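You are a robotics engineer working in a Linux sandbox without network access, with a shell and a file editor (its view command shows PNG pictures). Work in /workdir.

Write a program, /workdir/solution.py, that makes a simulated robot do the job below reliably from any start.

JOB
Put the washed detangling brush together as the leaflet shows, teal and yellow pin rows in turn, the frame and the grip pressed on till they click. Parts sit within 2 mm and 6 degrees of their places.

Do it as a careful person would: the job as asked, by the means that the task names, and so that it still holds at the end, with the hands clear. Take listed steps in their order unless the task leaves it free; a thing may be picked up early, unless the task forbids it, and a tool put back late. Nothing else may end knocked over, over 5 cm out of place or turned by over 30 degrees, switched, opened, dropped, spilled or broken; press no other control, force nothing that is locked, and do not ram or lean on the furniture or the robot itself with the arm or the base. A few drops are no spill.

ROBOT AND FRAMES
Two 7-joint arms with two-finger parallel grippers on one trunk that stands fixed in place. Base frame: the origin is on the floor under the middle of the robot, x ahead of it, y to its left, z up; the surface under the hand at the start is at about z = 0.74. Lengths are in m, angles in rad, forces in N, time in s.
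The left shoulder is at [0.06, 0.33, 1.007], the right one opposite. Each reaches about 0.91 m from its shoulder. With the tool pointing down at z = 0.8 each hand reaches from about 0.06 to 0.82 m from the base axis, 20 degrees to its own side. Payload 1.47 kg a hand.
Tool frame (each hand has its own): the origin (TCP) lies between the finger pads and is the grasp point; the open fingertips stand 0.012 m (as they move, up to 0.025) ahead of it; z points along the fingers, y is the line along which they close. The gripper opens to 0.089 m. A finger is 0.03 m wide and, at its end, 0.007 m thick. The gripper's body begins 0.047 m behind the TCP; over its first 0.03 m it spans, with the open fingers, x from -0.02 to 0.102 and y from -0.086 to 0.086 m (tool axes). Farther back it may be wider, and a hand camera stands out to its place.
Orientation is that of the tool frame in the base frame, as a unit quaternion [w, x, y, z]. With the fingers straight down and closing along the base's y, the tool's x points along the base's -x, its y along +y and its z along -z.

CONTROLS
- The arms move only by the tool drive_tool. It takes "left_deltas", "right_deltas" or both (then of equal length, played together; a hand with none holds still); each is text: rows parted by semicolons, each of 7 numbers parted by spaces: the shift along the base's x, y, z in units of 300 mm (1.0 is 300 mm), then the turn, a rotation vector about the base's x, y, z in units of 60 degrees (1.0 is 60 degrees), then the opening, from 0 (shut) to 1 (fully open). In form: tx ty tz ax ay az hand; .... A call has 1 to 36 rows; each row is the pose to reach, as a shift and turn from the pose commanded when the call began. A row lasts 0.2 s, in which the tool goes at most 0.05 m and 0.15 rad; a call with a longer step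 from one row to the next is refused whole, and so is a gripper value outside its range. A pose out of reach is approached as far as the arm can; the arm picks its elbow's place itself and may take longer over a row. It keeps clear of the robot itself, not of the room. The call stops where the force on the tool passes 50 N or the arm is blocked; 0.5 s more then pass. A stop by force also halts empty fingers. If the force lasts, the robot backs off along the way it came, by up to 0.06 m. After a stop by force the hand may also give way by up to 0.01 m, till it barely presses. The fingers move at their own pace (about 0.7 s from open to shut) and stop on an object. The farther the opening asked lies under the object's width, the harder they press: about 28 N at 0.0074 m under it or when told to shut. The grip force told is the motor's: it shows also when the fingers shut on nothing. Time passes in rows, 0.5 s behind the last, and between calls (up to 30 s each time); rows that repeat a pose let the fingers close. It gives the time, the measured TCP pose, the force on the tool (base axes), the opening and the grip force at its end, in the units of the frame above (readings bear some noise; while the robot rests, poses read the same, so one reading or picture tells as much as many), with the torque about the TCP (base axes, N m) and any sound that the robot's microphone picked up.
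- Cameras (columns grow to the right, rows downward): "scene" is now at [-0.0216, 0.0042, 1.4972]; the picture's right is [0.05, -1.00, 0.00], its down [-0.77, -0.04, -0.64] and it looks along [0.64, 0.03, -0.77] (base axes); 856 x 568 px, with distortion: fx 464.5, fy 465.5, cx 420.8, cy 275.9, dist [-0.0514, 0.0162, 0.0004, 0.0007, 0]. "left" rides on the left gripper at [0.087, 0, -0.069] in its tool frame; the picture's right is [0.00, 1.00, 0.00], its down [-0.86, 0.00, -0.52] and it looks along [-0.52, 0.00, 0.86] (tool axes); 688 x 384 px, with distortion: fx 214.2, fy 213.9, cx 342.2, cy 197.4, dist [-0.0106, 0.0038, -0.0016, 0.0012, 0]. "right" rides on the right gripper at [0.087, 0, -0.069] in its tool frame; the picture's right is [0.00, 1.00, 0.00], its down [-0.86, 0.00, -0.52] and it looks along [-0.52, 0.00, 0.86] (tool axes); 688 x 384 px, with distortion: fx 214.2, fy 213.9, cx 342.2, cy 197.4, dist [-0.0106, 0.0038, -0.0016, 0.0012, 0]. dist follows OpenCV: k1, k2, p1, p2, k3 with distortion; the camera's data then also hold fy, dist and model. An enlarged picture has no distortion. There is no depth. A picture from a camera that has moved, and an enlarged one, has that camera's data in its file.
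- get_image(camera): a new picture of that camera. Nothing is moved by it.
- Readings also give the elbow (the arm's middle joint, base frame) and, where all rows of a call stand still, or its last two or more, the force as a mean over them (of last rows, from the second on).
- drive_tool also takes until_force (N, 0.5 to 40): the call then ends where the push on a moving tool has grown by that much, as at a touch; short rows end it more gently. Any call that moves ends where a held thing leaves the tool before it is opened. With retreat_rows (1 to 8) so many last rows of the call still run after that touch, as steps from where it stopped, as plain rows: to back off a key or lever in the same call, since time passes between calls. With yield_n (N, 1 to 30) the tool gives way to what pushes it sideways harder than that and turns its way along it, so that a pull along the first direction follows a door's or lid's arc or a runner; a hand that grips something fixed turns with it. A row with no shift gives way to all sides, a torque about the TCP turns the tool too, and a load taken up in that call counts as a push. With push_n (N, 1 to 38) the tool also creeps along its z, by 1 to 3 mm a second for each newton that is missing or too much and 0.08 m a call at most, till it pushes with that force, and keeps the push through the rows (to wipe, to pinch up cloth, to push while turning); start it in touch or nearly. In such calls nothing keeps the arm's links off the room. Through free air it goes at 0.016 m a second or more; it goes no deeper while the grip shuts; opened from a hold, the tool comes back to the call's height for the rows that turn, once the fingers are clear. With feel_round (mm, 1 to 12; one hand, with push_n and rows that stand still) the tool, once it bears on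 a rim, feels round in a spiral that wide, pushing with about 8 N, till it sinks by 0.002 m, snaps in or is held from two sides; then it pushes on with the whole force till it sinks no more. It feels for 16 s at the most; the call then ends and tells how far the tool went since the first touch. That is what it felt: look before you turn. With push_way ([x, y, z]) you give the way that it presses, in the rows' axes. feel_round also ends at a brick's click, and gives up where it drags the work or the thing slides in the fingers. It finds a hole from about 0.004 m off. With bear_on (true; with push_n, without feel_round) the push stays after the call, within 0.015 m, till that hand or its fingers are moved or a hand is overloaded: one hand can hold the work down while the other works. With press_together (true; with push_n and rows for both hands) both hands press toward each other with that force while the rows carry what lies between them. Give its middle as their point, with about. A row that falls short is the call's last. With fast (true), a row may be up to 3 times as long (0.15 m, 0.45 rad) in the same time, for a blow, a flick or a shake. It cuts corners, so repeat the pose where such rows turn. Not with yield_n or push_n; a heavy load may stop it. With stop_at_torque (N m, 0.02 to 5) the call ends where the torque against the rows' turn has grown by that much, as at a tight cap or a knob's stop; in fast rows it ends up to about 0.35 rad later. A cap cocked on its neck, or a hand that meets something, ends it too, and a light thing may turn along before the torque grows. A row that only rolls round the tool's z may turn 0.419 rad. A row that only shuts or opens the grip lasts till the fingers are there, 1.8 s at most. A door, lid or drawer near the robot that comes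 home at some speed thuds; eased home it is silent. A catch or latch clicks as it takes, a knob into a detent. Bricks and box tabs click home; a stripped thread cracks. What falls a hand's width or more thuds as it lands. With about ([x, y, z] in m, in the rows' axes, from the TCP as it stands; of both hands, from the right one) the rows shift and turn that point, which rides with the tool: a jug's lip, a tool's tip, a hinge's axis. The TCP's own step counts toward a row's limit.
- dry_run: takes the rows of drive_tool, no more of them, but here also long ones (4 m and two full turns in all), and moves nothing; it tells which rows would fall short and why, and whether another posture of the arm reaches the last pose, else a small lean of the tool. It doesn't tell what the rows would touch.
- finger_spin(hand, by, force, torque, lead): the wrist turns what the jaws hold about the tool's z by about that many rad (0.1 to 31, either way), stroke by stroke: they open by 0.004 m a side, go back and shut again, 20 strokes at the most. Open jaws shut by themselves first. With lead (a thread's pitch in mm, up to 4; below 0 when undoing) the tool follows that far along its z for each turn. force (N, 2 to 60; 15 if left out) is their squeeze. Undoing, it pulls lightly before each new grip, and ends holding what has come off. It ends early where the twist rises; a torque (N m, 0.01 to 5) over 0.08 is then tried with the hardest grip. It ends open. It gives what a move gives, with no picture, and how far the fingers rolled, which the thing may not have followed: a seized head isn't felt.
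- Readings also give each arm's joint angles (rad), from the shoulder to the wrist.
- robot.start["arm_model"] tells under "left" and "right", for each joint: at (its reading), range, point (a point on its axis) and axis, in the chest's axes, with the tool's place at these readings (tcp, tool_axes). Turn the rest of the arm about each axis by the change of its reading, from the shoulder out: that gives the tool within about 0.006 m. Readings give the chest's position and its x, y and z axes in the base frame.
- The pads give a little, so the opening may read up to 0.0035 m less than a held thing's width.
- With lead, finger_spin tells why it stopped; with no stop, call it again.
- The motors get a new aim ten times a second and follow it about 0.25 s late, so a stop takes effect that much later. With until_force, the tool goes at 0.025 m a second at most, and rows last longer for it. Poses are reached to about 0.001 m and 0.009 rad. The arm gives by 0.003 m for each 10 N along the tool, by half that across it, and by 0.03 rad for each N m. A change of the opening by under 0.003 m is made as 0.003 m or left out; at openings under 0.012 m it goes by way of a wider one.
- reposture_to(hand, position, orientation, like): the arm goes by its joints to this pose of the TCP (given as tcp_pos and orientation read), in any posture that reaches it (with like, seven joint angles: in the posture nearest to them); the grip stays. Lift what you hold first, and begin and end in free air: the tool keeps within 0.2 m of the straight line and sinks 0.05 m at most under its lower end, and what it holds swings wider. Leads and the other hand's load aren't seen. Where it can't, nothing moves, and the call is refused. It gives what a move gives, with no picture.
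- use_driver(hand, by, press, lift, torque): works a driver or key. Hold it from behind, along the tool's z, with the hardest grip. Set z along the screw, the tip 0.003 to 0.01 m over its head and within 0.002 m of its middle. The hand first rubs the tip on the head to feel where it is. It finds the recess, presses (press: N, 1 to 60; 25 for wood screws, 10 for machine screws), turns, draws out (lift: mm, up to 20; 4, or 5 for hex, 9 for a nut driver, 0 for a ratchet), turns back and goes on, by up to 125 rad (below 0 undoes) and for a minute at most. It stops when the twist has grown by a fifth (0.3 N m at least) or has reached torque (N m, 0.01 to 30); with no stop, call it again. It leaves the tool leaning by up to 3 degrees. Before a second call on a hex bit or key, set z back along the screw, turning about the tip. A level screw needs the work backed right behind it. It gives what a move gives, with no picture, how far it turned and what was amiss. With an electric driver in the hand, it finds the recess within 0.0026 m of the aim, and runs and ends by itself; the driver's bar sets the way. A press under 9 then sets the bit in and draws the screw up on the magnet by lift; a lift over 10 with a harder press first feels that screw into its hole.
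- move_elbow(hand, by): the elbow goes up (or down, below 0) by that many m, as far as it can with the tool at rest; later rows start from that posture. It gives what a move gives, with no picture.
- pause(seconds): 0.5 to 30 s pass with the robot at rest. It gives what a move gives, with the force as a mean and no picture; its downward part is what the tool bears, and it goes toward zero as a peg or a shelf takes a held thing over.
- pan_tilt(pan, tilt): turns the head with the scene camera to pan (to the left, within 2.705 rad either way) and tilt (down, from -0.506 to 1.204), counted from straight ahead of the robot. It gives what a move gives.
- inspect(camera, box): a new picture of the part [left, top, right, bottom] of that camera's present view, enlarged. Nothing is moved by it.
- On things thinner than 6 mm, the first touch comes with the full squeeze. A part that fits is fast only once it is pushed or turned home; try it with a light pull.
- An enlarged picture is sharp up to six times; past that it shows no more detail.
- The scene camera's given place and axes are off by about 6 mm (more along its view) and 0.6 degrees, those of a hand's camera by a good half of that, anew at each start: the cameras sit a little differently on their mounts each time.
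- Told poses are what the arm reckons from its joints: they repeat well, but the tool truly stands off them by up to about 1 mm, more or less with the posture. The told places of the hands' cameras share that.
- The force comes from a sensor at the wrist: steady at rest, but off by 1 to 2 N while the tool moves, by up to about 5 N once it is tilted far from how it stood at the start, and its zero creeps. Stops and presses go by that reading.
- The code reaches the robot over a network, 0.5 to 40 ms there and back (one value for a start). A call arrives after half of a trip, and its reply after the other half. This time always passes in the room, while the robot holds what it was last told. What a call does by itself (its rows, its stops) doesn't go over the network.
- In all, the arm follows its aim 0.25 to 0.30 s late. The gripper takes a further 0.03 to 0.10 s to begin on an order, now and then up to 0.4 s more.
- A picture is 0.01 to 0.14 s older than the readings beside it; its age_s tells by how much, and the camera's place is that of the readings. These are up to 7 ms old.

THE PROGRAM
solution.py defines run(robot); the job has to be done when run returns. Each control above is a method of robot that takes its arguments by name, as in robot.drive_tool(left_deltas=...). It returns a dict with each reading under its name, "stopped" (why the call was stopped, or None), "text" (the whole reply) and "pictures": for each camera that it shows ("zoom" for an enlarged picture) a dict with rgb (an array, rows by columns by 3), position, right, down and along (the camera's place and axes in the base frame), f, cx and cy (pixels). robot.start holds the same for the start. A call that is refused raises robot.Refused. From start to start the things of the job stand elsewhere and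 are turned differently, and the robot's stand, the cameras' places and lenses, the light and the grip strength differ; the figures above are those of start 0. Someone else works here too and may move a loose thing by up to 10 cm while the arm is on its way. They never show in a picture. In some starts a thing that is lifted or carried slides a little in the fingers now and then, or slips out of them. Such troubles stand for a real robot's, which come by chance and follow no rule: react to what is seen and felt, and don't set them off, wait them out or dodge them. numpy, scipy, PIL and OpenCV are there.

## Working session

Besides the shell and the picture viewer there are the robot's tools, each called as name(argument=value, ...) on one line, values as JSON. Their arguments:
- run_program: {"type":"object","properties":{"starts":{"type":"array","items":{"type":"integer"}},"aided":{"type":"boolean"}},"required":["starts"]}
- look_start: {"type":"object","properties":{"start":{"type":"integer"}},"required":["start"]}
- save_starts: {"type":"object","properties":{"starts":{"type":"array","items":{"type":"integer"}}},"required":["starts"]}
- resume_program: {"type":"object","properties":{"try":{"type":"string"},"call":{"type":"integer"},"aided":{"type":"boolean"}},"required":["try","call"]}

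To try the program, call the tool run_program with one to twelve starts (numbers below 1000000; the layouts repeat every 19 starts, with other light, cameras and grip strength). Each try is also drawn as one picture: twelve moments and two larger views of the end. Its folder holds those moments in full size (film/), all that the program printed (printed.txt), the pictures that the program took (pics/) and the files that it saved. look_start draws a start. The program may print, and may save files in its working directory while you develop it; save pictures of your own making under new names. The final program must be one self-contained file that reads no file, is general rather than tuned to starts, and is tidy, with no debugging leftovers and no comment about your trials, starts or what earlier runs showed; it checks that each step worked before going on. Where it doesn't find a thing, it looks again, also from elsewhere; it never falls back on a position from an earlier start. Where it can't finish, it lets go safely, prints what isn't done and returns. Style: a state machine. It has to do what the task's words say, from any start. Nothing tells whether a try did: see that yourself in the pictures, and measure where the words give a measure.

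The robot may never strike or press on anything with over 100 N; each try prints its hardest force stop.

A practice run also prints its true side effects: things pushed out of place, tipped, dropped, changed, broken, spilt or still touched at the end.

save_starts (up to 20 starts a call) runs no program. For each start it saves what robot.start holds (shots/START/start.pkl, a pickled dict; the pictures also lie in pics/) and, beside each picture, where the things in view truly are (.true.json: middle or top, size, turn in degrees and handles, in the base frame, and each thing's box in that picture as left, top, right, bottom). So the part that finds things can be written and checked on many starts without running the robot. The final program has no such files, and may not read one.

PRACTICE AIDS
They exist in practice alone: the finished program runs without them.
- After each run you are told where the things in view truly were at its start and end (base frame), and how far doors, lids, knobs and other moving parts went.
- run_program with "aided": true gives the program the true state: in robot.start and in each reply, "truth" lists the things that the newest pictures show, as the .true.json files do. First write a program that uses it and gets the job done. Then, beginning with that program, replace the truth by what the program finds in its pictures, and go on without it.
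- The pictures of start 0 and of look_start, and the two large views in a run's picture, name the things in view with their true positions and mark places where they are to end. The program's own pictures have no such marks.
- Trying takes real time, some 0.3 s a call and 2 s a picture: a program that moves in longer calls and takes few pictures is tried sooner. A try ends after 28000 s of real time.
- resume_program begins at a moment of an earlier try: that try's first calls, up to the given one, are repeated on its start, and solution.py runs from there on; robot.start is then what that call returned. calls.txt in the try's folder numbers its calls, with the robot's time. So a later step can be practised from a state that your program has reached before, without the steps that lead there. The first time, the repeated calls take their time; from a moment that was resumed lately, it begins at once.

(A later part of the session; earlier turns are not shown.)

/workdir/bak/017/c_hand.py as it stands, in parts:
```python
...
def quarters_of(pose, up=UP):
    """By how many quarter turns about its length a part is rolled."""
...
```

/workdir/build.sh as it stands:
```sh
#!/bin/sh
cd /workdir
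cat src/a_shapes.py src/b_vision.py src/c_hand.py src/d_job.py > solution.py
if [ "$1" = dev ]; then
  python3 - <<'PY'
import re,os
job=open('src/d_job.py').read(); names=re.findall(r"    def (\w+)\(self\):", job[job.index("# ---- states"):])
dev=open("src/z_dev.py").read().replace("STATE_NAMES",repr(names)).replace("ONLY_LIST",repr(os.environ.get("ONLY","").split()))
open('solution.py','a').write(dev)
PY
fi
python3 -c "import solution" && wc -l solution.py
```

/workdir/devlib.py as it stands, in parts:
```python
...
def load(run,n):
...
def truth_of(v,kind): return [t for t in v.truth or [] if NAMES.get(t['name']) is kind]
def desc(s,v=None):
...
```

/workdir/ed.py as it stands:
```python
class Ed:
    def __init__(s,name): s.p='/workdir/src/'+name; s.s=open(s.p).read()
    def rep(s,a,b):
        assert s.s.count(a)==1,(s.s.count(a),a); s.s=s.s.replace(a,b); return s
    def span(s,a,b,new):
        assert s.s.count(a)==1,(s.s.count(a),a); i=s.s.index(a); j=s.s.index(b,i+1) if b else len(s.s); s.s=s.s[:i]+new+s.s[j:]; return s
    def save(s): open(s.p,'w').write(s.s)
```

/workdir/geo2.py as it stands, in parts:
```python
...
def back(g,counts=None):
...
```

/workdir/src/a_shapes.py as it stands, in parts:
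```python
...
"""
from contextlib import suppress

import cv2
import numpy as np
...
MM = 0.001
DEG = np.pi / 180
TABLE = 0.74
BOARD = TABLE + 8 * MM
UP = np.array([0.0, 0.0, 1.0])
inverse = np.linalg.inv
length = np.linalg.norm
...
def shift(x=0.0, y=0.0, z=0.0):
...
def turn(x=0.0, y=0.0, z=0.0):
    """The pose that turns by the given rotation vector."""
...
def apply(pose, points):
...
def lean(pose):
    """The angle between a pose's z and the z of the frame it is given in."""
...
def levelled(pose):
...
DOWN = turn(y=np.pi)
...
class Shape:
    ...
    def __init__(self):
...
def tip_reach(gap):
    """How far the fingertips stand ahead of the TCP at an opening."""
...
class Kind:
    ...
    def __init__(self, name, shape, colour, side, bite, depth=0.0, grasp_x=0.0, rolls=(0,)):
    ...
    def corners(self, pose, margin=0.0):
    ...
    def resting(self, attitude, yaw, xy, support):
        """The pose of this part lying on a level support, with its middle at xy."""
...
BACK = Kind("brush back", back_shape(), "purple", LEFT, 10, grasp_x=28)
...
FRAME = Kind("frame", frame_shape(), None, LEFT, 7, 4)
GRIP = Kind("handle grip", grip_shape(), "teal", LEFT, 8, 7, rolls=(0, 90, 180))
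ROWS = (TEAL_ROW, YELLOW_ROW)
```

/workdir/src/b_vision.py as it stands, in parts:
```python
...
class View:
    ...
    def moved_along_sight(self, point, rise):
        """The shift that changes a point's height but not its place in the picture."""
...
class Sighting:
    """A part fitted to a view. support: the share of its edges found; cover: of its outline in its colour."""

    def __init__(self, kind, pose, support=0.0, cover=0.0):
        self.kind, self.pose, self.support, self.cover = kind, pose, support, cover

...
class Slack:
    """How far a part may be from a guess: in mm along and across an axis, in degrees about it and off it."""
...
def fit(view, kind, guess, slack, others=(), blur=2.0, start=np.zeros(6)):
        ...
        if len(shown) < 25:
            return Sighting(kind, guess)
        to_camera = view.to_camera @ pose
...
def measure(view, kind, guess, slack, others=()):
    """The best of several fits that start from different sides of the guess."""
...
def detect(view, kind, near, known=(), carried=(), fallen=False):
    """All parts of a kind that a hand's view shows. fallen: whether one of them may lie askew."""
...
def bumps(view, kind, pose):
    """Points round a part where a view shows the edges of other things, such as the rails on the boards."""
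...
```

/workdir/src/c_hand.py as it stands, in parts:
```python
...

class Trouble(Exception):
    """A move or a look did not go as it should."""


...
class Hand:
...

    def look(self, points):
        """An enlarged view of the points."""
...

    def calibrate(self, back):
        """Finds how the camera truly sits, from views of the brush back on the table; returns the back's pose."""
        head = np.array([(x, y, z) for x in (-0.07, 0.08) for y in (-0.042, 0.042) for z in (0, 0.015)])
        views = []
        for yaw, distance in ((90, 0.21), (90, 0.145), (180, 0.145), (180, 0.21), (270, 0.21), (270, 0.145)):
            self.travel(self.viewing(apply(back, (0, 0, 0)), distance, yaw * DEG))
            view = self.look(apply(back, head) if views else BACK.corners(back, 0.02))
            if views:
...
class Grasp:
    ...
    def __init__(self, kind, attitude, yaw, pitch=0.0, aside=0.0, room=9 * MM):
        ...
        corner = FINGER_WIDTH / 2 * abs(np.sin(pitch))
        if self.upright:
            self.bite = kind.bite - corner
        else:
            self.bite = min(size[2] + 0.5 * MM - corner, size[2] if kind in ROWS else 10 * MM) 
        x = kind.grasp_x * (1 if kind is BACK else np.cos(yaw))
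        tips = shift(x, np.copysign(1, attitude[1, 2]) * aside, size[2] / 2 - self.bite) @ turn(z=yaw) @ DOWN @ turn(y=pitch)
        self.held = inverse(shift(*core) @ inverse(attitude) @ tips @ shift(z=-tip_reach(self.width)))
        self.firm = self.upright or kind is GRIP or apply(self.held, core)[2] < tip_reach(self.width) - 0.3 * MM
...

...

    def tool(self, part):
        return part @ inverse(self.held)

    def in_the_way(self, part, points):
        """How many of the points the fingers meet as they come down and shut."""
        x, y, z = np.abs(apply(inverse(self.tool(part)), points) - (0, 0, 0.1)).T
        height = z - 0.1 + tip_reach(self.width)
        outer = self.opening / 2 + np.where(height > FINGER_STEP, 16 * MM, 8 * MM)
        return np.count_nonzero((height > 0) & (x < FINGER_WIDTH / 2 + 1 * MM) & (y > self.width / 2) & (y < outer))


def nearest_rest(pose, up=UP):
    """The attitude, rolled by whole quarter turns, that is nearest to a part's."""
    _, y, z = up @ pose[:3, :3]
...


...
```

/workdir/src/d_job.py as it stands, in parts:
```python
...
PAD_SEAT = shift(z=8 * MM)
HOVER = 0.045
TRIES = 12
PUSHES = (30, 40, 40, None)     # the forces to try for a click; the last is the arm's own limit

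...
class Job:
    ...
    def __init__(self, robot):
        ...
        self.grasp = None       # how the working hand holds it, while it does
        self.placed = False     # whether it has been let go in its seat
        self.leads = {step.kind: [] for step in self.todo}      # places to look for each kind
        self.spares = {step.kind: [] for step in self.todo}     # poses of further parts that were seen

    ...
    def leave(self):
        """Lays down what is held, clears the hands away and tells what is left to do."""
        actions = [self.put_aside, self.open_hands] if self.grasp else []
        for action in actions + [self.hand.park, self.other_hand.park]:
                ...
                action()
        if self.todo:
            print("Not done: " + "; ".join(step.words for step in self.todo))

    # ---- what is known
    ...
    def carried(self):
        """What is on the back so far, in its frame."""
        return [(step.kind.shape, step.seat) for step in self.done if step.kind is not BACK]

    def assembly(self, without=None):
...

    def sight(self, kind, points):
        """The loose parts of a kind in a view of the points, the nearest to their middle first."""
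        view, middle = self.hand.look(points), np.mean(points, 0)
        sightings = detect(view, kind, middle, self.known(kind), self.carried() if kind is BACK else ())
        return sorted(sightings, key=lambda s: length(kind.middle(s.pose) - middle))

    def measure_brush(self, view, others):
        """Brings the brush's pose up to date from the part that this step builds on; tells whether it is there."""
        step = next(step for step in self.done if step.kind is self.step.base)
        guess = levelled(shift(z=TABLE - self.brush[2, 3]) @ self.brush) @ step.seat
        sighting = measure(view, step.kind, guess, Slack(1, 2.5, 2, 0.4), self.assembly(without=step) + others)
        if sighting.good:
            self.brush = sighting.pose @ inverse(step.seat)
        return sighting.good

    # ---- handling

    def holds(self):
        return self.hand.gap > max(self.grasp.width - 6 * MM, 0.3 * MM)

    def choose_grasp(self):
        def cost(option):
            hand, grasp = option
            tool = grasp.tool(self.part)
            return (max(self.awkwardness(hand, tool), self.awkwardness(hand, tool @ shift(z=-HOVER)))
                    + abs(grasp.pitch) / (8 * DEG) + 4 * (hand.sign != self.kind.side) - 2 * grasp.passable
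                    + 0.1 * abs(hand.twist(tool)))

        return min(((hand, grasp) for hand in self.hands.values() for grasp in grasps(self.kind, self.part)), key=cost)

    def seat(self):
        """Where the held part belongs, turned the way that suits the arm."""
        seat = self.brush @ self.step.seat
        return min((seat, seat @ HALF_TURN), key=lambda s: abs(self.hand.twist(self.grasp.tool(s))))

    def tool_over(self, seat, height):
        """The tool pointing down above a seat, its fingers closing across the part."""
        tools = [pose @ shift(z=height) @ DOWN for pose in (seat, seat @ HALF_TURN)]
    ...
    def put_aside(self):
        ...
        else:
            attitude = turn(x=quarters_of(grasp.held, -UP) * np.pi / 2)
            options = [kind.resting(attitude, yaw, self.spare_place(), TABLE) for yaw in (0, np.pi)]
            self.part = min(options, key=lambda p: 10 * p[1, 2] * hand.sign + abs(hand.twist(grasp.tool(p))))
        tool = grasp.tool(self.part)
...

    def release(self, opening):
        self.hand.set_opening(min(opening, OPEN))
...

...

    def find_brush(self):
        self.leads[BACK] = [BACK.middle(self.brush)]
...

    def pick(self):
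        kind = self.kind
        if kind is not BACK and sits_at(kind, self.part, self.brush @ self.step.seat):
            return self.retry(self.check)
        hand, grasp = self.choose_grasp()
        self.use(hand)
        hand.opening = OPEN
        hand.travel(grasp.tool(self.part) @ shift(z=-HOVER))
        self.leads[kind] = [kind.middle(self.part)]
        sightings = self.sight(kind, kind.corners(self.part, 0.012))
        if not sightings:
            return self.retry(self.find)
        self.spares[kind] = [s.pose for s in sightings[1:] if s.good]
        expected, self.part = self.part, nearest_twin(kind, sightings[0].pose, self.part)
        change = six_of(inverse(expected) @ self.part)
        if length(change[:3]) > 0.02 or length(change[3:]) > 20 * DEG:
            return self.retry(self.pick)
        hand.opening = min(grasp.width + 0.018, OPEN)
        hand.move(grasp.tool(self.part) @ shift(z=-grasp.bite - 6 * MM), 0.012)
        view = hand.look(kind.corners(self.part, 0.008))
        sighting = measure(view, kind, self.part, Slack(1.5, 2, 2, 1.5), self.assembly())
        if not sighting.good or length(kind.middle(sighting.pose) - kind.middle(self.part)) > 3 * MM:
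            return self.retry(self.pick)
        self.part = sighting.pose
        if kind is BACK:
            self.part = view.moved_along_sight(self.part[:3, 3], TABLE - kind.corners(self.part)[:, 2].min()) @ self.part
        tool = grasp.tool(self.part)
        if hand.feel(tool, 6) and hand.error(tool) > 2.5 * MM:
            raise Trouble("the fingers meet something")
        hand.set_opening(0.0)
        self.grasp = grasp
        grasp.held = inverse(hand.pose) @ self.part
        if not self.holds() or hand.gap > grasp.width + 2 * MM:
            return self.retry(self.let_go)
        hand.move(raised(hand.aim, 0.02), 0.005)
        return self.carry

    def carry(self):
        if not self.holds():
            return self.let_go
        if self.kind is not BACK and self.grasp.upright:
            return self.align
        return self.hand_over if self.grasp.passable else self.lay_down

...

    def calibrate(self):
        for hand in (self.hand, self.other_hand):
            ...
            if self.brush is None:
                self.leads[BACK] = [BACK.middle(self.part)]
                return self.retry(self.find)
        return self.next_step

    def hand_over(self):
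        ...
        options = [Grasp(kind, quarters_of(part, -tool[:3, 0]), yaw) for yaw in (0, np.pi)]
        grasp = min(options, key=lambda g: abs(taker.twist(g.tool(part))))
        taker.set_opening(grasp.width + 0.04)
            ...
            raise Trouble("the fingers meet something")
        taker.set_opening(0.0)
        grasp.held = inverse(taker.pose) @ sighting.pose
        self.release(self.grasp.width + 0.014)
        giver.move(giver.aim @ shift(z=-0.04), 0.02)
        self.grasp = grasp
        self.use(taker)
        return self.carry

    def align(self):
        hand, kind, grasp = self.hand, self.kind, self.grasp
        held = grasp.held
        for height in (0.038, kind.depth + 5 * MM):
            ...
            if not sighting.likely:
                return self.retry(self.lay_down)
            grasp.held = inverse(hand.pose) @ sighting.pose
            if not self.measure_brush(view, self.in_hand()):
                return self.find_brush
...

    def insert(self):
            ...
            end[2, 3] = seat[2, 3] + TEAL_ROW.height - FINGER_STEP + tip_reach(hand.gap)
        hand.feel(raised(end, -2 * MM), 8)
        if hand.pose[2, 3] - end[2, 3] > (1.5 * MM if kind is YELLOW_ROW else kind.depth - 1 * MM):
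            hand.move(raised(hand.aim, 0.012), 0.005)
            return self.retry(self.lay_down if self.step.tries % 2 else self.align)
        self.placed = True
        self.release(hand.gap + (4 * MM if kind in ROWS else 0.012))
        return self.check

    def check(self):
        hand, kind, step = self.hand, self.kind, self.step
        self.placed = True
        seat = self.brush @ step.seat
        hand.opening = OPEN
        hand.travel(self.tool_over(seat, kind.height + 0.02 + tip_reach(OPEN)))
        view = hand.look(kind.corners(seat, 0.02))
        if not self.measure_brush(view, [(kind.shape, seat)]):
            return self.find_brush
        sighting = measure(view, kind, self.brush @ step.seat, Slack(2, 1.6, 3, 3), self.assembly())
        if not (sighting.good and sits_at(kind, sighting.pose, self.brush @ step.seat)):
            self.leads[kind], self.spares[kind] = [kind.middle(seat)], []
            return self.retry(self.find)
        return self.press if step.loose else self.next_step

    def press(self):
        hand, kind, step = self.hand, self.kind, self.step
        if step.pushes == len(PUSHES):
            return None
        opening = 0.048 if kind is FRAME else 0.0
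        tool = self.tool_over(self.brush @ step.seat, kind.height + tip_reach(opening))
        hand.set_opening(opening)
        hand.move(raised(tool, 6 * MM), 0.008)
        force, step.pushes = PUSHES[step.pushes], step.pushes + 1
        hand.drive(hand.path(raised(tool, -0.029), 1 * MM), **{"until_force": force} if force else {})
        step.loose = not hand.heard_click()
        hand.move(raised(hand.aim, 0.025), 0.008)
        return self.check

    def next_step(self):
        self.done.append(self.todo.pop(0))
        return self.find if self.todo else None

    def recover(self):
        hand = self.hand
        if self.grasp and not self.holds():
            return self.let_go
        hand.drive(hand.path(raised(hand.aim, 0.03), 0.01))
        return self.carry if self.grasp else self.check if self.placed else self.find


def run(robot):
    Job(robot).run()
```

```bash
cd /workdir; cat > e2.py <<'E'
from ed import Ed
e=Ed('c_hand.py')
e.span("        if self.upright:\n            self.bite = kind.bite - corner","        self.held = inverse(shift(*core)",'''        if self.upright:
            self.bite = kind.bite - corner
        else:
            self.bite = size[2] - corner + 0.5 * MM if kind in ROWS else min(size[2] - corner - 1 * MM, 10 * MM)
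        x, y = kind.grasp_x * (1 if kind is BACK else np.cos(yaw)), aside * np.copysign(1, attitude[1, 2])
        tips = shift(x, y, size[2] / 2 - self.bite) @ turn(z=yaw) @ DOWN @ turn(y=pitch)
''')
e.span("    def in_the_way(self, part, points):","def nearest_rest",'''    def in_the_way(self, part, points):
        """How many of the points the fingers meet as they come down and shut."""
        x, y, z = apply(inverse(self.tool(part)), points).T
        height = tip_reach(self.width) - z
        outer = self.opening / 2 + np.where(height > FINGER_STEP, 16 * MM, 8 * MM)
        return np.count_nonzero((height > 0) & (abs(x) < FINGER_WIDTH / 2 + 1 * MM)
                                & (abs(y) > self.width / 2) & (abs(y) < outer))


''')
e.rep('''    def look(self, points):''','''    def fingertips(self):
        """Points all over the ends of both fingers."""
        return apply(self.pose, [(x, k * (self.gap / 2 + y), tip_reach(self.gap)) for k in (-1, 1)
                                 for x in np.linspace(-0.014, 0.014, 10) for y in (1.5 * MM, 5.5 * MM)])

    def look(self, points):''')
e.save()

e=Ed('d_job.py')
e.rep("TRIES = 12","TRIES = 20")
e.rep('''        self.placed = False     # whether it has been let go in its seat
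''','''        self.placed = False     # whether it has been let go in its seat
        self.obstacles = np.empty((0, 3))       # points near it that are in the fingers' way
''')
e.rep('''        if self.todo:
            print("Not done: " + "; ".join(step.words for step in self.todo))
''','''        missing = [step.words + " (no click heard)" for step in self.done if step.loose] + [step.words for step in self.todo]
        if missing:
            print("Not done: " + "; ".join(missing))
''')
e.rep('''        return [(step.kind.shape, step.seat) for step in self.done if step.kind is not BACK]
''','''        steps = self.done + self.todo[:1] * self.placed
        return [(step.kind.shape, step.seat) for step in steps if step.kind is not BACK]
''')
e.span("    def sight(self, kind, points):","    # ---- handling",'''    def sight(self, kind, points):
        """The loose parts of a kind in a view of the points, the nearest to their middle first."""
        view, middle = self.hand.look(points), np.mean(points, 0)
        sightings = detect(view, kind, middle, self.known(kind), self.carried() if kind is BACK else (), self.step.tries > 0)
        seats = [self.brush @ step.seat for step in self.done if step.kind is kind and kind in ROWS]
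        sightings = [s for s in sightings if not any(sits_at(kind, s.pose, seat) for seat in seats)]
        return sorted(sightings, key=lambda s: length(kind.middle(s.pose) - middle))

    def measure_brush(self, view, base, others):
        """Brings the brush's pose up to date from its back or its pad; tells whether it is there."""
        step = next(step for step in self.done if step.kind is base)
        guess = levelled(shift(z=TABLE - self.brush[2, 3]) @ self.brush) @ step.seat
        sighting = measure(view, base, guess, Slack(1, 2.5, 2, 0.4), self.assembly(without=step) + others)
        if sighting.good:
            self.brush = sighting.pose @ inverse(step.seat)
        return sighting.good

    def is_seated(self, view, step):
        seat = self.brush @ step.seat
        slack = Slack(3, 0.7, 1.5, 4) if step.kind in ROWS else Slack(2, 1.6, 3, 3)
        others = self.assembly(without=step) + [(self.kind.shape, self.brush @ self.step.seat)] * (step is not self.step)
        sighting = measure(view, step.kind, seat, slack, others)
        return sighting.good and sits_at(step.kind, sighting.pose, seat)

''')
e.span("    def holds(self):","    def seat(self):",'''    def holds(self):
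        return self.hand.gap > min(0.75 * self.grasp.width, self.grasp.width - 3.5 * MM)

    def choose_grasp(self):
        """The hand and the grasp that suit the part as it lies."""
        points = np.vstack([self.obstacles, *[apply(pose, shape.points) for shape, pose in self.assembly()]])
        points = points[length(points - self.kind.middle(self.part), axis=1) < 0.07]

        def cost(option):
            hand, grasp = option
            tool = grasp.tool(self.part)
            hover = tool @ shift(z=-HOVER)
            return (max(self.awkwardness(hand, tool), self.awkwardness(hand, hover)) + 0.1 * abs(hand.twist(tool))
                    + 4 * (hand.sign != self.kind.side) + 0.7 * (hand.error(hover) > NEAR)
                    + abs(grasp.pitch) / (8 * DEG) + 2 * MM / grasp.room - 6 * grasp.upright - 2 * grasp.passable
                    + np.sqrt(grasp.in_the_way(self.part, points)))

        return min(product(self.hands.values(), grasps(self.kind, self.part)), key=cost)

''')
e.rep("HOVER = 0.045\n","HOVER = 0.045\nNEAR = 0.03\n")
e.rep('''            attitude = turn(x=quarters_of(grasp.held, -UP) * np.pi / 2)
            options = [kind.resting(attitude, yaw, self.spare_place(), TABLE) for yaw in (0, np.pi)]
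''','''            options = [kind.resting(grasp.attitude, yaw, self.spare_place(), TABLE) for yaw in (0, np.pi)]
''')
e.span("    def release(self, opening):","    def find_brush(self):",'''    def release(self, by=0.02):
        """Opens the fingers by so much and draws them back."""
        self.hand.set_opening(min(self.hand.gap + by, OPEN))
        self.grasp = None
        self.hand.move(self.hand.aim @ shift(z=-0.025), 0.008)

    def look_again(self, place):
        """The state that seeks this step's part anew, beginning at a place."""
        self.leads[self.kind], self.spares[self.kind] = [place], []
        return self.retry(self.find)

    # ---- states

    def find(self):
        kind = self.kind
        self.obstacles = np.empty((0, 3))
        if self.spares[kind]:
            self.part = self.spares[kind].pop(0)
            return self.pick
        sightings = self.search(kind)
        if not sightings:
            return None
        self.part = sightings[0].pose
        if kind in ROWS:
            self.obstacles = bumps(sightings[0].view, kind, self.part)
        return self.pick

''')
e.rep("[self.put_aside, self.open_hands]","[self.put_aside, self.release]")
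e.span("    def pick(self):","    def calibrate(self):",'''    def pick(self):
        kind = self.kind
        if kind is not BACK and sits_at(kind, self.part, self.brush @ self.step.seat):
            return self.press if self.placed else self.check
        self.placed = False
        hand, grasp = self.choose_grasp()
        self.use(hand)
        hand.opening = OPEN
        hand.travel(grasp.tool(self.part) @ shift(z=-HOVER))
        self.leads[kind] = [kind.middle(self.part)]
        sightings = self.sight(kind, kind.corners(self.part, 0.012))
        if not sightings:
            return self.retry(self.find)
        self.part, self.spares[kind] = sightings[0].pose, [s.pose for s in sightings[1:] if s.good]
        hand, grasp = self.choose_grasp()
        if hand.error(grasp.tool(self.part) @ shift(z=-HOVER)) > NEAR:
            return self.retry(self.pick)
        hand.opening = grasp.opening
        hand.move(grasp.tool(self.part) @ shift(z=-min(self.clearing(grasp), HOVER)), 0.012)
        view = hand.look(kind.corners(self.part, 0.008))
        sighting = measure(view, kind, self.part, Slack(1.5, 2, 2, 1.5 if grasp.upright else 0.5), self.assembly())
        if not sighting.likely or length(kind.middle(sighting.pose) - kind.middle(self.part)) > 3 * MM:
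            return self.retry(self.pick)
        self.part = sighting.pose
        if kind is BACK:
            self.part = view.moved_along_sight(self.part[:3, 3], TABLE - kind.corners(self.part)[:, 2].min()) @ self.part
        tool = grasp.tool(self.part)
        if hand.feel(tool, 6) and hand.error(tool) > 2.5 * MM:
            self.obstacles = np.vstack([self.obstacles, hand.fingertips()])
            hand.move(tool @ shift(z=-HOVER), 0.012)
            return self.retry(self.pick)
        hand.set_opening(0.0)
        self.grasp = grasp
        grasp.held = inverse(hand.pose) @ self.part
        if not self.holds() or hand.gap > grasp.width + 4 * MM:
            return self.let_go
        hand.move(raised(hand.aim, 0.02), 0.005)
        return self.carry

    def carry(self):
        if not self.holds():
            return self.let_go
        if self.kind is not BACK and self.grasp.upright:
            return self.align
        return self.hand_over if self.grasp.passable else self.lay_down

    def lay_down(self):
        self.put_aside()
        if not self.holds():
            return self.let_go
        self.release()
        return self.calibrate if self.kind is BACK else self.look_again(self.kind.middle(self.part))

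    def let_go(self):
        self.release(5 * MM)
        return self.look_again(np.r_[self.hand.pose[:2, 3], BOARD])

''')
e.rep('''    def seat(self):''','''    def clearing(self, grasp):
        """How far from a grasp the fingertips are still clear above the part and what is next to it."""
        tool = grasp.tool(self.part)
        tops = [self.kind.corners(self.part)] + [apply(pose, shape.vertices) for shape, pose in self.assembly()]
        x, y, z = apply(inverse(tool), np.vstack(tops)).T
        near = (abs(x) < 0.06) & (abs(y) < grasp.opening / 2 + 0.016)
        return max(grasp.bite, tip_reach(grasp.width) - z[near].min(initial=1)) + 6 * MM

    def seat(self):''')
e.rep('''                self.leads[BACK] = [BACK.middle(self.part)]
                return self.retry(self.find)
''','''                return self.look_again(BACK.middle(self.part))
''')
e.span("        if not self.holds():\n            return self.retry(self.let_go)\n        part = giver.pose","        grasp = min(options",'''        if not self.holds():
            return self.let_go
        part = giver.pose @ self.grasp.held
        options = [Grasp(kind, nearest_rest(part, -tool[:3, 0]), yaw) for yaw in (0, np.pi)]
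''')
e.span("        taker.set_opening(0.0)\n","    def align(self):",'''        taker.set_opening(0.0)
        if not grasp.fills(taker.gap):
            raise Trouble("the other hand has not got the part")
        grasp.held = inverse(taker.pose) @ sighting.pose
        self.hand, self.grasp = taker, grasp
        giver.set_opening(min(giver.gap + 0.014, OPEN))
        giver.move(giver.aim @ shift(z=-0.065), 0.012)
        giver.park()
        return self.carry

''')
e.rep('''        return self.hand.gap > min(0.75 * self.grasp.width, self.grasp.width - 3.5 * MM)
''','''        return self.grasp.fills(self.hand.gap)
''')
e.rep("        if not self.holds() or hand.gap > grasp.width + 4 * MM:\n","        if not self.holds():\n")
e.rep("                return self.retry(self.let_go)\n            part = hand.pose @ held","                return self.let_go\n            part = hand.pose @ held")
e.rep("                return self.retry(self.lay_down)\n            grasp.held","                return self.lay_down\n            grasp.held")
e.rep("            if not self.measure_brush(view, self.in_hand()):","            if not self.measure_brush(view, self.step.base, self.in_hand()):")
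e.rep('''        hand.feel(raised(end, -2 * MM), 8)
''','''        hand.clicked = False
        hand.feel(raised(end, -2 * MM), 8)
        self.step.loose &= not hand.clicked
''')
e.rep("            return self.retry(self.lay_down if self.step.tries % 2 else self.align)","            return self.lay_down if self.step.tries % 2 else self.retry(self.align)")
e.rep("        self.release(hand.gap + (4 * MM if kind in ROWS else 0.012))","        self.release(4 * MM if kind in ROWS else 0.012)")
e.span("    def check(self):","def run(robot):",'''    def check(self):
        """Looks whether the part sits in its place and, with a row, whether the earlier rows still do."""
        hand, kind, step = self.hand, self.kind, self.step
        self.placed = True
        doubtful = [step] + [earlier for earlier in self.done if earlier.kind in ROWS and kind in ROWS]
        box = BACK.corners(self.brush, 6 * MM) if kind in (FRAME, GRIP) else apply(self.brush, HEAD)
        for yaw in (180, 90, 270):
            hand.opening = OPEN
            hand.travel(hand.viewing(box.mean(0), 0.17, yaw * DEG))
            view = hand.look(box)
            if not self.measure_brush(view, BACK, [(kind.shape, self.brush @ step.seat)]):
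                return self.find_brush
            doubtful = [each for each in doubtful if not self.is_seated(view, each)]
            if not doubtful:
                return self.press
        if step not in doubtful:
            self.done.append(self.todo.pop(0))
        self.todo[:0] = [each for each in doubtful if each is not step]
        self.done = [each for each in self.done if each not in doubtful]
        return self.look_again(self.kind.middle(self.brush @ self.step.seat))

    def press(self):
        """Presses a part that has to click, harder each time."""
        hand, kind, step = self.hand, self.kind, self.step
        if not step.loose or step.pushes == len(PUSHES):
            return self.next_step
        opening = 0.048 if kind is FRAME else 0.0
        tool = self.tool_over(self.brush @ step.seat, kind.height + tip_reach(opening))
        hand.opening = opening
        hand.travel(raised(tool, 0.04))
        hand.move(raised(tool, 6 * MM), 0.008)
        force, step.pushes, hand.clicked = PUSHES[step.pushes], step.pushes + 1, False
        hand.drive(hand.path(raised(tool, -0.029), 1 * MM), **{"until_force": force} if force else {})
        step.loose = not hand.clicked
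        hand.move(raised(hand.aim, 0.025), 0.008)
        return self.check

    def next_step(self):
        self.done.append(self.todo.pop(0))
        self.placed = False
        return self.find if self.todo else None

    def recover(self):
        """Draws the hands back after a move that went wrong."""
        hand, other = self.hand, self.other_hand
        if not other.parked:
            other.set_opening(min(max(other.opening, other.gap + 0.012), OPEN))
            other.drive(other.path(other.aim @ shift(z=-0.06), 0.012))
            other.park()
        if self.grasp and not self.holds():
            return self.let_go
        hand.drive(hand.path(raised(hand.aim, 0.03), 0.01))
        if self.grasp:
            return self.carry if self.step.tries % 3 else self.lay_down
        return self.check if self.placed else self.find


''')
e.save()

e=Ed('c_hand.py')
e.rep('''    def tool(self, part):''','''    def fills(self, gap):
        """Whether fingers that stop at this gap hold the part."""
        return min(0.75 * self.width, self.width - 3.5 * MM) < gap < self.width + 4 * MM

    def tool(self, part):''')
e.rep('''        head = np.array([(x, y, z) for x in (-0.07, 0.08) for y in (-0.042, 0.042) for z in (0, 0.015)])
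''','')
e.rep("apply(back, head)","apply(back, HEAD)")
e.rep("\n\nclass Trouble(Exception):","HEAD = np.array(list(product((-0.07, 0.08), (-0.042, 0.042), (0, 0.03))))      # a box round the brush's head\n\n\nclass Trouble(Exception):")
e.save()
Ed('a_shapes.py').rep("from contextlib import suppress\n","from contextlib import suppress\nfrom itertools import product\n").save()
e=Ed('b_vision.py')
e.rep('''    def __init__(self, kind, pose, support=0.0, cover=0.0):
        self.kind, self.pose, self.support, self.cover = kind, pose, support, cover''','''    def __init__(self, view, kind, pose, support=0.0, cover=0.0):
        self.view, self.kind, self.pose, self.support, self.cover = view, kind, pose, support, cover''')
e.s=e.s.replace("Sighting(kind,","Sighting(view, kind,")
e.save()
E
python3 e2.py && ./build.sh dev && cat > t6.py <<'E'
# regression of detect on stored views
from devlib import *
import os,sys
pat,fallen=sys.argv[1],int(sys.argv[2]); bad=0;n=0;t0=time.process_time()
for f in sorted(glob.glob('runs/%s/ov/*.pkl'%pat)):
    d=pickle.load(open(f,'rb'))
    if not d['calls'] or d['calls'][0][0]!='detect': continue
    v=load(os.path.abspath(f),0); _,a,k=v.calls[0]; a=list(a[:4])+[()]*(4-len(a[:4]))
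    t=time.process_time(); R=detect(v,*a,bool(fallen)); t=time.process_time()-t; n+=1
    T=truth_of(v,a[0]); msg=[]
    for s in R:
        if not T: msg.append('no truth '+desc(s)); continue
        tt=min(T,key=lambda t:length(t['centre']-s.kind.middle(s.pose))); e=length(tt['centre']-s.kind.middle(s.pose))
        dl=abs(lean(s.pose)/DEG-tt['tilt'])
        if e>(0.009 if (v.pose==v.told).all() else 0.004) or dl>7: msg.append(desc(s,v)+' tilt %s'%tt['tilt'])
    if msg or not R: bad+=1; print(f[5:],v.label[:20],'%.1fs'%t,msg or 'none')
print(n,'views',bad,'odd','%.1f s each'%((time.process_time()-t0)/n))
E
(python3 t6.py '017_start[2-5]' 0 > /tmp/a.txt &  python3 t6.py '017_start[2-5]' 1 > /tmp/b.txt; wait); cat /tmp/a.txt /tmp/b.txt | cut -c1-220
```

```text
1642 solution.py
017_start2/ov/003.pkl find brush back laid 0.7s ['brush back [552.6 184.7 748. ] y-158.9 l0.5 s0.60 c1.00 err [-5.4  1.7 -0. ] tilt 0']
017_start2/ov/004.pkl pick brush back laid 0.8s ['brush back [552.3 180.9 747.9] y-158.9 l0.3 s0.71 c1.00 err [-5.7 -2.1 -0.1] tilt 0']
017_start2/ov/006.pkl calibrate brush back 0.7s ['brush back [386.   51.1 747.4] y90.6 l0.3 s0.81 c1.00 err [ 4.   4.1 -0.6] tilt 0']
017_start2/ov/012.pkl calibrate brush back 0.7s ['brush back [382.8  47.8 753.3] y90.2 l0.8 s0.72 c1.00 err [0.8 0.8 5.3] tilt 0']
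017_start2/ov/042.pkl find teal pin row in 1.7s ['teal pin row [ 494.8 -201.1  774.3] y9.7 l4.0 s0.36 c0.83 err [ 5.8  4.9 11.3] tilt 0']
017_start2/ov/066.pkl find yellow pin row  2.0s ['yellow pin row [ 602.8 -115.2  755.4] y169.2 l3.3 s0.68 c1.00 err [-3.2 -1.2 -4.6] tilt 0']
017_start2/ov/078.pkl find yellow pin row  0.0s none
017_start2/ov/094.pkl find_brush frame pre 0.9s none
017_start2/ov/096.pkl find_brush frame pre 1.1s none
017_start2/ov/097.pkl find_brush frame pre 0.1s none
017_start2/ov/099.pkl find_brush frame pre 1.0s ['brush back [379.4 169.6 743.4] y-88.8 l1.4 s0.55 c0.89 err [ -3.6 121.6  -4.6] tilt 0']
017_start2/ov/102.pkl find_brush frame pre 1.1s ['brush back [377.1  64.6 738.7] y92.6 l4.0 s0.55 c0.85 err [-5.9 16.6 -9.3] tilt 0']
017_start2/ov/105.pkl find_brush frame pre 1.0s ['brush back [374.6 151.7 738.9] y-85.0 l0.8 s0.38 c0.77 err [ -8.4 103.7  -9.1] tilt 0']
017_start2/ov/108.pkl find_brush frame pre 1.1s ['brush back [377.9  66.1 739.1] y92.3 l3.7 s0.58 c0.82 err [-5.1 18.1 -8.9] tilt 0']
017_start2/ov/111.pkl find_brush frame pre 1.0s ['brush back [374.4 151.  738.8] y-84.9 l0.6 s0.38 c0.78 err [ -8.6 103.   -9.2] tilt 0']
017_start2/ov/114.pkl find_brush frame pre 1.2s ['brush back [378.1  66.1 739.2] y92.3 l3.8 s0.56 c0.86 err [-4.9 18.1 -8.8] tilt 0']
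017_start2/ov/117.pkl find_brush frame pre 1.0s none
017_start2/ov/120.pkl find_brush frame pre 0.9s none
017_start2/ov/122.pkl find_brush frame pre 1.2s none
017_start2/ov/125.pkl find_brush frame pre 1.0s none
017_start2/ov/128.pkl find_brush frame pre 0.9s none
017_start2/ov/130.pkl find_brush frame pre 1.1s none
017_start2/ov/133.pkl find_brush frame pre 1.0s none
017_start2/ov/136.pkl find_brush frame pre 0.9s none
017_start2/ov/138.pkl find_brush frame pre 1.0s none
017_start2/ov/141.pkl find_brush frame pre 0.9s none
017_start2/ov/144.pkl find_brush frame pre 0.8s none
017_start2/ov/146.pkl find_brush frame pre 1.1s none
017_start2/ov/149.pkl find_brush frame pre 1.0s ['brush back [374.8 151.1 739.7] y-84.1 l1.2 s0.45 c0.75 err [ -8.2 103.1  -8.3] tilt 0']
017_start2/ov/152.pkl find_brush frame pre 1.1s ['brush back [378.5  67.3 738.7] y92.3 l3.0 s0.58 c0.82 err [-4.5 19.3 -9.3] tilt 0']
017_start3/ov/003.pkl find brush back laid 0.7s ['brush back [642.6  63.3 744.7] y-62.2 l1.0 s0.69 c1.00 err [-3.4 -2.7 -3.3] tilt 0']
017_start3/ov/004.pkl pick brush back laid 0.8s ['brush back [641.4  64.9 744.7] y-62.1 l0.3 s0.72 c1.00 err [-4.6 -1.1 -3.3] tilt 0']
017_start3/ov/006.pkl calibrate brush back 0.7s ['brush back [380.   54.6 744.5] y90.2 l0.3 s0.76 c1.00 err [-2.   2.6 -3.5] tilt 0']
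017_start3/ov/075.pkl find yellow pin row  1.4s ['yellow pin row [ 665.4 -222.4  772.1] y4.9 l1.3 s0.51 c0.88 err [-7.6  3.6 12.1] tilt 0']
017_start4/ov/004.pkl pick brush back laid 0.6s ['brush back [540.   58.  751.5] y-136.1 l0.2 s0.64 c1.00 err [ 1.  -2.   3.5] tilt 0']
017_start4/ov/012.pkl calibrate brush back 0.6s ['brush back [377.   53.1 739.4] y89.9 l0.7 s0.69 c0.98 err [-5.   1.1 -8.6] tilt 0']
017_start4/ov/032.pkl find teal pin row in 1.9s ['teal pin row [ 497.4 -176.7  754.9] y1.5 l5.1 s0.76 c0.98 err [-6.6  1.3 -8.1] tilt 0', 'teal pin row [ 499.6 -234.6  756.6] y0.2 l3.7 s0.71 c0.99 err [-4.4 -1.6 -6.4] ti
017_start4/ov/076.pkl find yellow pin row  1.9s ['yellow pin row [ 597.2 -242.9  749.3] y173.4 l1.2 s0.53 c0.85 err [ -6.8 -10.9 -10.7] tilt 0']
017_start4/ov/099.pkl pick frame pressed o 2.9s none
017_start4/ov/108.pkl find_brush frame pre 0.9s ['brush back [377.  165.2 739.9] y-85.9 l0.3 s0.36 c0.85 err [ -6.  113.2  -8.1] tilt 0']
017_start4/ov/111.pkl find_brush frame pre 1.1s none
017_start4/ov/113.pkl find_brush frame pre 1.0s none
017_start4/ov/114.pkl find_brush frame pre 1.2s ['brush back [376.  154.2 738.7] y-85.6 l0.9 s0.38 c0.76 err [ -7.  102.2  -9.3] tilt 0']
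017_start4/ov/117.pkl find_brush frame pre 1.1s none
017_start4/ov/120.pkl find_brush frame pre 1.0s none
017_start4/ov/124.pkl find_brush frame pre 1.1s none
017_start4/ov/126.pkl find_brush frame pre 0.9s ['brush back [371.5  59.3 738.1] y88.1 l1.0 s0.67 c0.94 err [-11.5   7.3  -9.9] tilt 0']
017_start4/ov/129.pkl find_brush frame pre 0.9s none
017_start4/ov/131.pkl find_brush frame pre 1.0s none
017_start4/ov/135.pkl find_brush frame pre 1.2s none
017_start4/ov/137.pkl find_brush frame pre 1.0s ['brush back [376.6  56.5 741.6] y89.0 l0.4 s0.68 c0.96 err [-6.4  4.5 -6.4] tilt 0']
017_start4/ov/140.pkl find_brush frame pre 1.0s ['brush back [376.3 156.5 738.8] y-84.9 l1.4 s0.42 c0.76 err [ -6.7 104.5  -9.2] tilt 0']
017_start4/ov/143.pkl find_brush frame pre 1.2s none
017_start4/ov/145.pkl find_brush frame pre 1.1s ['brush back [376.  154.2 740.5] y-85.4 l0.2 s0.38 c0.77 err [ -7.  102.2  -7.5] tilt 0']
017_start4/ov/148.pkl find_brush frame pre 1.2s none
017_start4/ov/150.pkl find_brush frame pre 1.0s none
017_start4/ov/153.pkl find_brush frame pre 1.1s none
017_start4/ov/156.pkl find_brush frame pre 0.1s none
017_start4/ov/158.pkl find_brush frame pre 1.0s ['brush back [376.6 161.9 742.1] y-86.5 l1.5 s0.33 c0.76 err [ -6.4 109.9  -5.9] tilt 0']
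017_start4/ov/161.pkl find_brush frame pre 1.0s none
017_start4/ov/163.pkl find_brush frame pre 0.8s none
017_start4/ov/166.pkl find_brush frame pre 0.9s none
017_start4/ov/169.pkl find_brush frame pre 0.1s none
017_start4/ov/171.pkl find_brush frame pre 0.9s none
017_start4/ov/174.pkl find_brush frame pre 0.9s none
017_start5/ov/032.pkl find teal pin row in 1.2s ['teal pin row [ 570.6 -156.4  757.2] y2.3 l4.0 s0.63 c0.98 err [-5.4  0.6 -5.8] tilt 0']
017_start5/ov/070.pkl find yellow pin row  3.5s ['yellow pin row [670.7 -43.1 753.8] y4.2 l15.9 s0.70 c0.93 err [-2.3  0.9 -6.2] tilt 0']
017_start5/ov/101.pkl find_brush frame pre 0.9s ['brush back [377.  161.6 739. ] y-85.0 l1.8 s0.44 c0.75 err [ -7.  103.6  -9. ] tilt 0']
017_start5/ov/104.pkl find_brush frame pre 1.1s ['brush back [379.2  75.5 739.5] y91.9 l3.6 s0.53 c0.82 err [-4.8 17.5 -8.5] tilt 0']
017_start5/ov/107.pkl find_brush frame pre 1.0s ['brush back [376.4 160.1 739.9] y-84.6 l1.0 s0.42 c0.76 err [ -7.6 102.1  -8.1] tilt 0']
017_start5/ov/110.pkl find_brush frame pre 1.1s ['brush back [379.2  75.5 739.4] y91.8 l3.5 s0.50 c0.82 err [-4.8 17.5 -8.6] tilt 0']
017_start5/ov/113.pkl find_brush frame pre 0.9s ['brush back [376.2 160.5 739.1] y-84.8 l0.8 s0.41 c0.76 err [ -7.8 102.5  -8.9] tilt 0']
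017_start5/ov/116.pkl find_brush frame pre 1.1s ['brush back [379.   75.4 739.2] y91.7 l3.1 s0.51 c0.85 err [-5.  17.4 -8.8] tilt 0']
017_start5/ov/119.pkl find_brush frame pre 1.1s ['brush back [376.1 160.1 739.7] y-84.7 l0.9 s0.40 c0.75 err [ -7.9 102.1  -8.3] tilt 0']
017_start5/ov/122.pkl find_brush frame pre 1.1s ['brush back [379.1  75.4 739.8] y91.9 l3.6 s0.52 c0.83 err [-4.9 17.4 -8.2] tilt 0']
017_start5/ov/125.pkl find_brush frame pre 1.0s ['brush back [376.1 160.2 739.4] y-84.6 l1.1 s0.39 c0.75 err [ -7.9 102.2  -8.6] tilt 0']
017_start5/ov/128.pkl find_brush frame pre 1.0s ['brush back [379.6  75.5 739.9] y91.9 l3.6 s0.52 c0.82 err [-4.4 17.5 -8.1] tilt 0']
017_start5/ov/131.pkl find_brush frame pre 0.8s none
017_start5/ov/134.pkl find_brush frame pre 0.1s none
168 views 79 odd 1.3 s each
017_start2/ov/003.pkl find brush back laid 2.1s ['brush back [552.6 184.7 748. ] y-158.9 l0.5 s0.60 c1.00 err [-5.4  1.7 -0. ] tilt 0']
017_start2/ov/004.pkl pick brush back laid 0.8s ['brush back [552.3 180.9 747.9] y-158.9 l0.3 s0.71 c1.00 err [-5.7 -2.1 -0.1] tilt 0']
017_start2/ov/006.pkl calibrate brush back 0.7s ['brush back [386.   51.1 747.4] y90.6 l0.3 s0.81 c1.00 err [ 4.   4.1 -0.6] tilt 0']
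017_start2/ov/012.pkl calibrate brush back 0.8s ['brush back [382.8  47.8 753.3] y90.2 l0.8 s0.72 c1.00 err [0.8 0.8 5.3] tilt 0']
017_start2/ov/028.pkl find teal pin row in 6.2s ['teal pin row [ 504.3 -101.   759.6] y167.1 l7.4 s0.71 c0.97 err [-2.7 -4.  -3.4] tilt 0', 'teal pin row [513.4 -45.  758.8] y168.3 l4.6 s0.68 c0.98 err [-3.6 -2.  -4.2] t
017_start2/ov/042.pkl find teal pin row in 7.0s ['teal pin row [504.1 -98.7 759.2] y168.8 l3.7 s0.68 c0.99 err [-2.9 -1.7 -3.8] tilt 0', 'teal pin row [ 493.9 -155.5  758.5] y166.9 l6.9 s0.68 c0.97 err [-4.1 -4.5 -4.5] t
017_start2/ov/053.pkl find teal pin row in 5.6s ['teal pin row [ 484.2 -209.7  757.9] y167.0 l6.7 s0.67 c0.96 err [-4.8 -3.7 -5.1] tilt 0']
017_start2/ov/066.pkl find yellow pin row  8.0s ['yellow pin row [ 602.8 -115.2  755.4] y169.2 l3.3 s0.68 c1.00 err [-3.2 -1.2 -4.6] tilt 0', 'yellow pin row [ 590.3 -173.4  752.1] y166.7 l8.4 s0.66 c0.98 err [-6.7 -5.4 
017_start2/ov/067.pkl pick yellow pin row  6.4s ['yellow pin row [611.6 -55.8 751.2] y-6.4 l14.5 s0.63 c0.98 err [-3.4  4.2 -8.8] tilt 0']
017_start2/ov/078.pkl find yellow pin row  0.0s none
017_start2/ov/080.pkl pick yellow pin row  2.4s ['yellow pin row [617.  -60.5 765.6] y169.6 l23.9 s0.73 c1.00 err [ 2.  -0.5  5.6] tilt 0']
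017_start2/ov/094.pkl find_brush frame pre 0.8s none
017_start2/ov/096.pkl find_brush frame pre 1.0s none
017_start2/ov/097.pkl find_brush frame pre 0.1s none
017_start2/ov/099.pkl find_brush frame pre 0.9s ['brush back [379.4 169.6 743.4] y-88.8 l1.4 s0.55 c0.89 err [ -3.6 121.6  -4.6] tilt 0']
017_start2/ov/102.pkl find_brush frame pre 1.0s ['brush back [377.1  64.6 738.7] y92.6 l4.0 s0.55 c0.85 err [-5.9 16.6 -9.3] tilt 0']
017_start2/ov/105.pkl find_brush frame pre 0.8s ['brush back [374.6 151.7 738.9] y-85.0 l0.8 s0.38 c0.77 err [ -8.4 103.7  -9.1] tilt 0']
017_start2/ov/108.pkl find_brush frame pre 0.9s ['brush back [377.9  66.1 739.1] y92.3 l3.7 s0.58 c0.82 err [-5.1 18.1 -8.9] tilt 0']
017_start2/ov/111.pkl find_brush frame pre 0.8s ['brush back [374.4 151.  738.8] y-84.9 l0.6 s0.38 c0.78 err [ -8.6 103.   -9.2] tilt 0']
017_start2/ov/114.pkl find_brush frame pre 0.9s ['brush back [378.1  66.1 739.2] y92.3 l3.8 s0.56 c0.86 err [-4.9 18.1 -8.8] tilt 0']
017_start2/ov/117.pkl find_brush frame pre 0.9s none
017_start2/ov/120.pkl find_brush frame pre 0.8s none
017_start2/ov/122.pkl find_brush frame pre 1.0s none
017_start2/ov/125.pkl find_brush frame pre 0.9s none
017_start2/ov/128.pkl find_brush frame pre 0.9s none
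017_start2/ov/130.pkl find_brush frame pre 1.1s none
017_start2/ov/133.pkl find_brush frame pre 0.9s none
017_start2/ov/136.pkl find_brush frame pre 0.8s none
017_start2/ov/138.pkl find_brush frame pre 1.1s none
017_start2/ov/141.pkl find_brush frame pre 0.9s none
017_start2/ov/144.pkl find_brush frame pre 0.9s none
017_start2/ov/146.pkl find_brush frame pre 1.1s none
017_start2/ov/149.pkl find_brush frame pre 1.0s ['brush back [374.8 151.1 739.7] y-84.1 l1.2 s0.45 c0.75 err [ -8.2 103.1  -8.3] tilt 0']
017_start2/ov/152.pkl find_brush frame pre 1.1s ['brush back [378.5  67.3 738.7] y92.3 l3.0 s0.58 c0.82 err [-4.5 19.3 -9.3] tilt 0']
017_start3/ov/003.pkl find brush back laid 2.2s ['brush back [642.6  63.3 744.7] y-62.2 l1.0 s0.69 c1.00 err [-3.4 -2.7 -3.3] tilt 0']
017_start3/ov/004.pkl pick brush back laid 0.7s ['brush back [641.4  64.9 744.7] y-62.1 l0.3 s0.72 c1.00 err [-4.6 -1.1 -3.3] tilt 0']
017_start3/ov/006.pkl calibrate brush back 0.7s ['brush back [380.   54.6 744.5] y90.2 l0.3 s0.76 c1.00 err [-2.   2.6 -3.5] tilt 0']
017_start3/ov/028.pkl find teal pin row in 5.4s ['teal pin row [ 564.7 -225.1  754.3] y3.9 l7.7 s0.64 c0.94 err [-8.3  3.9 -8.7] tilt 0']
017_start3/ov/075.pkl find yellow pin row  5.0s ['yellow pin row [ 665.4 -222.4  772.1] y4.9 l1.3 s0.51 c0.88 err [-7.6  3.6 12.1] tilt 0']
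017_start4/ov/004.pkl pick brush back laid 2.3s ['brush back [540.   58.  751.5] y-136.1 l0.2 s0.64 c1.00 err [ 1.  -2.   3.5] tilt 0']
017_start4/ov/012.pkl calibrate brush back 2.2s ['brush back [377.   53.1 739.4] y89.9 l0.7 s0.69 c0.98 err [-5.   1.1 -8.6] tilt 0']
017_start4/ov/032.pkl find teal pin row in 3.7s ['teal pin row [ 497.4 -176.7  754.9] y1.5 l5.1 s0.76 c0.98 err [-6.6  1.3 -8.1] tilt 0', 'teal pin row [ 499.6 -234.6  756.6] y0.2 l3.7 s0.71 c0.99 err [-4.4 -1.6 -6.4] ti
017_start4/ov/057.pkl find teal pin row in 4.5s ['teal pin row [ 498.5 -180.5  756.5] y-0.6 l5.2 s0.76 c0.98 err [-5.5 -2.5 -6.5] tilt 0']
017_start4/ov/076.pkl find yellow pin row  5.2s ['yellow pin row [ 598.3 -182.   752.7] y-2.3 l7.2 s0.67 c0.99 err [-5.7 -5.  -7.3] tilt 0', 'yellow pin row [ 597.2 -242.9  749.3] y173.4 l1.2 s0.53 c0.85 err [ -6.8 -10.9
017_start4/ov/099.pkl pick frame pressed o 7.0s none
017_start4/ov/108.pkl find_brush frame pre 0.6s ['brush back [377.  165.2 739.9] y-85.9 l0.3 s0.36 c0.85 err [ -6.  113.2  -8.1] tilt 0']
017_start4/ov/111.pkl find_brush frame pre 0.9s none
017_start4/ov/113.pkl find_brush frame pre 0.9s none
017_start4/ov/114.pkl find_brush frame pre 1.1s ['brush back [376.  154.2 738.7] y-85.6 l0.9 s0.38 c0.76 err [ -7.  102.2  -9.3] tilt 0']
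017_start4/ov/117.pkl find_brush frame pre 1.1s none
017_start4/ov/120.pkl find_brush frame pre 0.9s none
017_start4/ov/124.pkl find_brush frame pre 1.0s none
017_start4/ov/126.pkl find_brush frame pre 0.9s ['brush back [371.5  59.3 738.1] y88.1 l1.0 s0.67 c0.94 err [-11.5   7.3  -9.9] tilt 0']
017_start4/ov/129.pkl find_brush frame pre 0.9s none
017_start4/ov/131.pkl find_brush frame pre 1.0s none
017_start4/ov/135.pkl find_brush frame pre 1.1s none
017_start4/ov/137.pkl find_brush frame pre 0.9s ['brush back [376.6  56.5 741.6] y89.0 l0.4 s0.68 c0.96 err [-6.4  4.5 -6.4] tilt 0']
017_start4/ov/140.pkl find_brush frame pre 1.0s ['brush back [376.3 156.5 738.8] y-84.9 l1.4 s0.42 c0.76 err [ -6.7 104.5  -9.2] tilt 0']
017_start4/ov/143.pkl find_brush frame pre 1.1s none
017_start4/ov/145.pkl find_brush frame pre 1.0s ['brush back [376.  154.2 740.5] y-85.4 l0.2 s0.38 c0.77 err [ -7.  102.2  -7.5] tilt 0']
017_start4/ov/148.pkl find_brush frame pre 1.1s none
017_start4/ov/150.pkl find_brush frame pre 1.0s none
017_start4/ov/153.pkl find_brush frame pre 1.2s none
017_start4/ov/156.pkl find_brush frame pre 0.1s none
017_start4/ov/158.pkl find_brush frame pre 1.0s ['brush back [376.6 161.9 742.1] y-86.5 l1.5 s0.33 c0.76 err [ -6.4 109.9  -5.9] tilt 0']
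017_start4/ov/161.pkl find_brush frame pre 1.1s none
017_start4/ov/163.pkl find_brush frame pre 1.0s none
017_start4/ov/166.pkl find_brush frame pre 1.1s none
017_start4/ov/169.pkl find_brush frame pre 0.2s none
017_start4/ov/171.pkl find_brush frame pre 1.0s none
017_start4/ov/174.pkl find_brush frame pre 1.1s none
017_start5/ov/032.pkl find teal pin row in 5.0s ['teal pin row [ 570.6 -156.4  757.2] y2.3 l4.0 s0.63 c0.98 err [-5.4  0.6 -5.8] tilt 0']
017_start5/ov/070.pkl find yellow pin row  5.6s ['yellow pin row [670.7 -43.1 753.8] y4.2 l15.9 s0.70 c0.93 err [-2.3  0.9 -6.2] tilt 0']
017_start5/ov/101.pkl find_brush frame pre 0.9s ['brush back [377.  161.6 739. ] y-85.0 l1.8 s0.44 c0.75 err [ -7.  103.6  -9. ] tilt 0']
017_start5/ov/104.pkl find_brush frame pre 1.1s ['brush back [379.2  75.5 739.5] y91.9 l3.6 s0.53 c0.82 err [-4.8 17.5 -8.5] tilt 0']
017_start5/ov/107.pkl find_brush frame pre 1.0s ['brush back [376.4 160.1 739.9] y-84.6 l1.0 s0.42 c0.76 err [ -7.6 102.1  -8.1] tilt 0']
017_start5/ov/110.pkl find_brush frame pre 1.1s ['brush back [379.2  75.5 739.4] y91.8 l3.5 s0.50 c0.82 err [-4.8 17.5 -8.6] tilt 0']
017_start5/ov/113.pkl find_brush frame pre 0.9s ['brush back [376.2 160.5 739.1] y-84.8 l0.8 s0.41 c0.76 err [ -7.8 102.5  -8.9] tilt 0']
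017_start5/ov/116.pkl find_brush frame pre 1.1s ['brush back [379.   75.4 739.2] y91.7 l3.1 s0.51 c0.85 err [-5.  17.4 -8.8] tilt 0']
017_start5/ov/119.pkl find_brush frame pre 1.1s ['brush back [376.1 160.1 739.7] y-84.7 l0.9 s0.40 c0.75 err [ -7.9 102.1  -8.3] tilt 0']
017_start5/ov/122.pkl find_brush frame pre 1.1s ['brush back [379.1  75.4 739.8] y91.9 l3.6 s0.52 c0.83 err [-4.9 17.4 -8.2] tilt 0']
017_start5/ov/125.pkl find_brush frame pre 1.0s ['brush back [376.1 160.2 739.4] y-84.6 l1.1 s0.39 c0.75 err [ -7.9 102.2  -8.6] tilt 0']
017_start5/ov/128.pkl find_brush frame pre 1.1s ['brush back [379.6  75.5 739.9] y91.9 l3.6 s0.52 c0.82 err [-4.4 17.5 -8.1] tilt 0']
017_start5/ov/131.pkl find_brush frame pre 0.9s none
017_start5/ov/134.pkl find_brush frame pre 0.2s none
168 views 85 odd 2.6 s each
```

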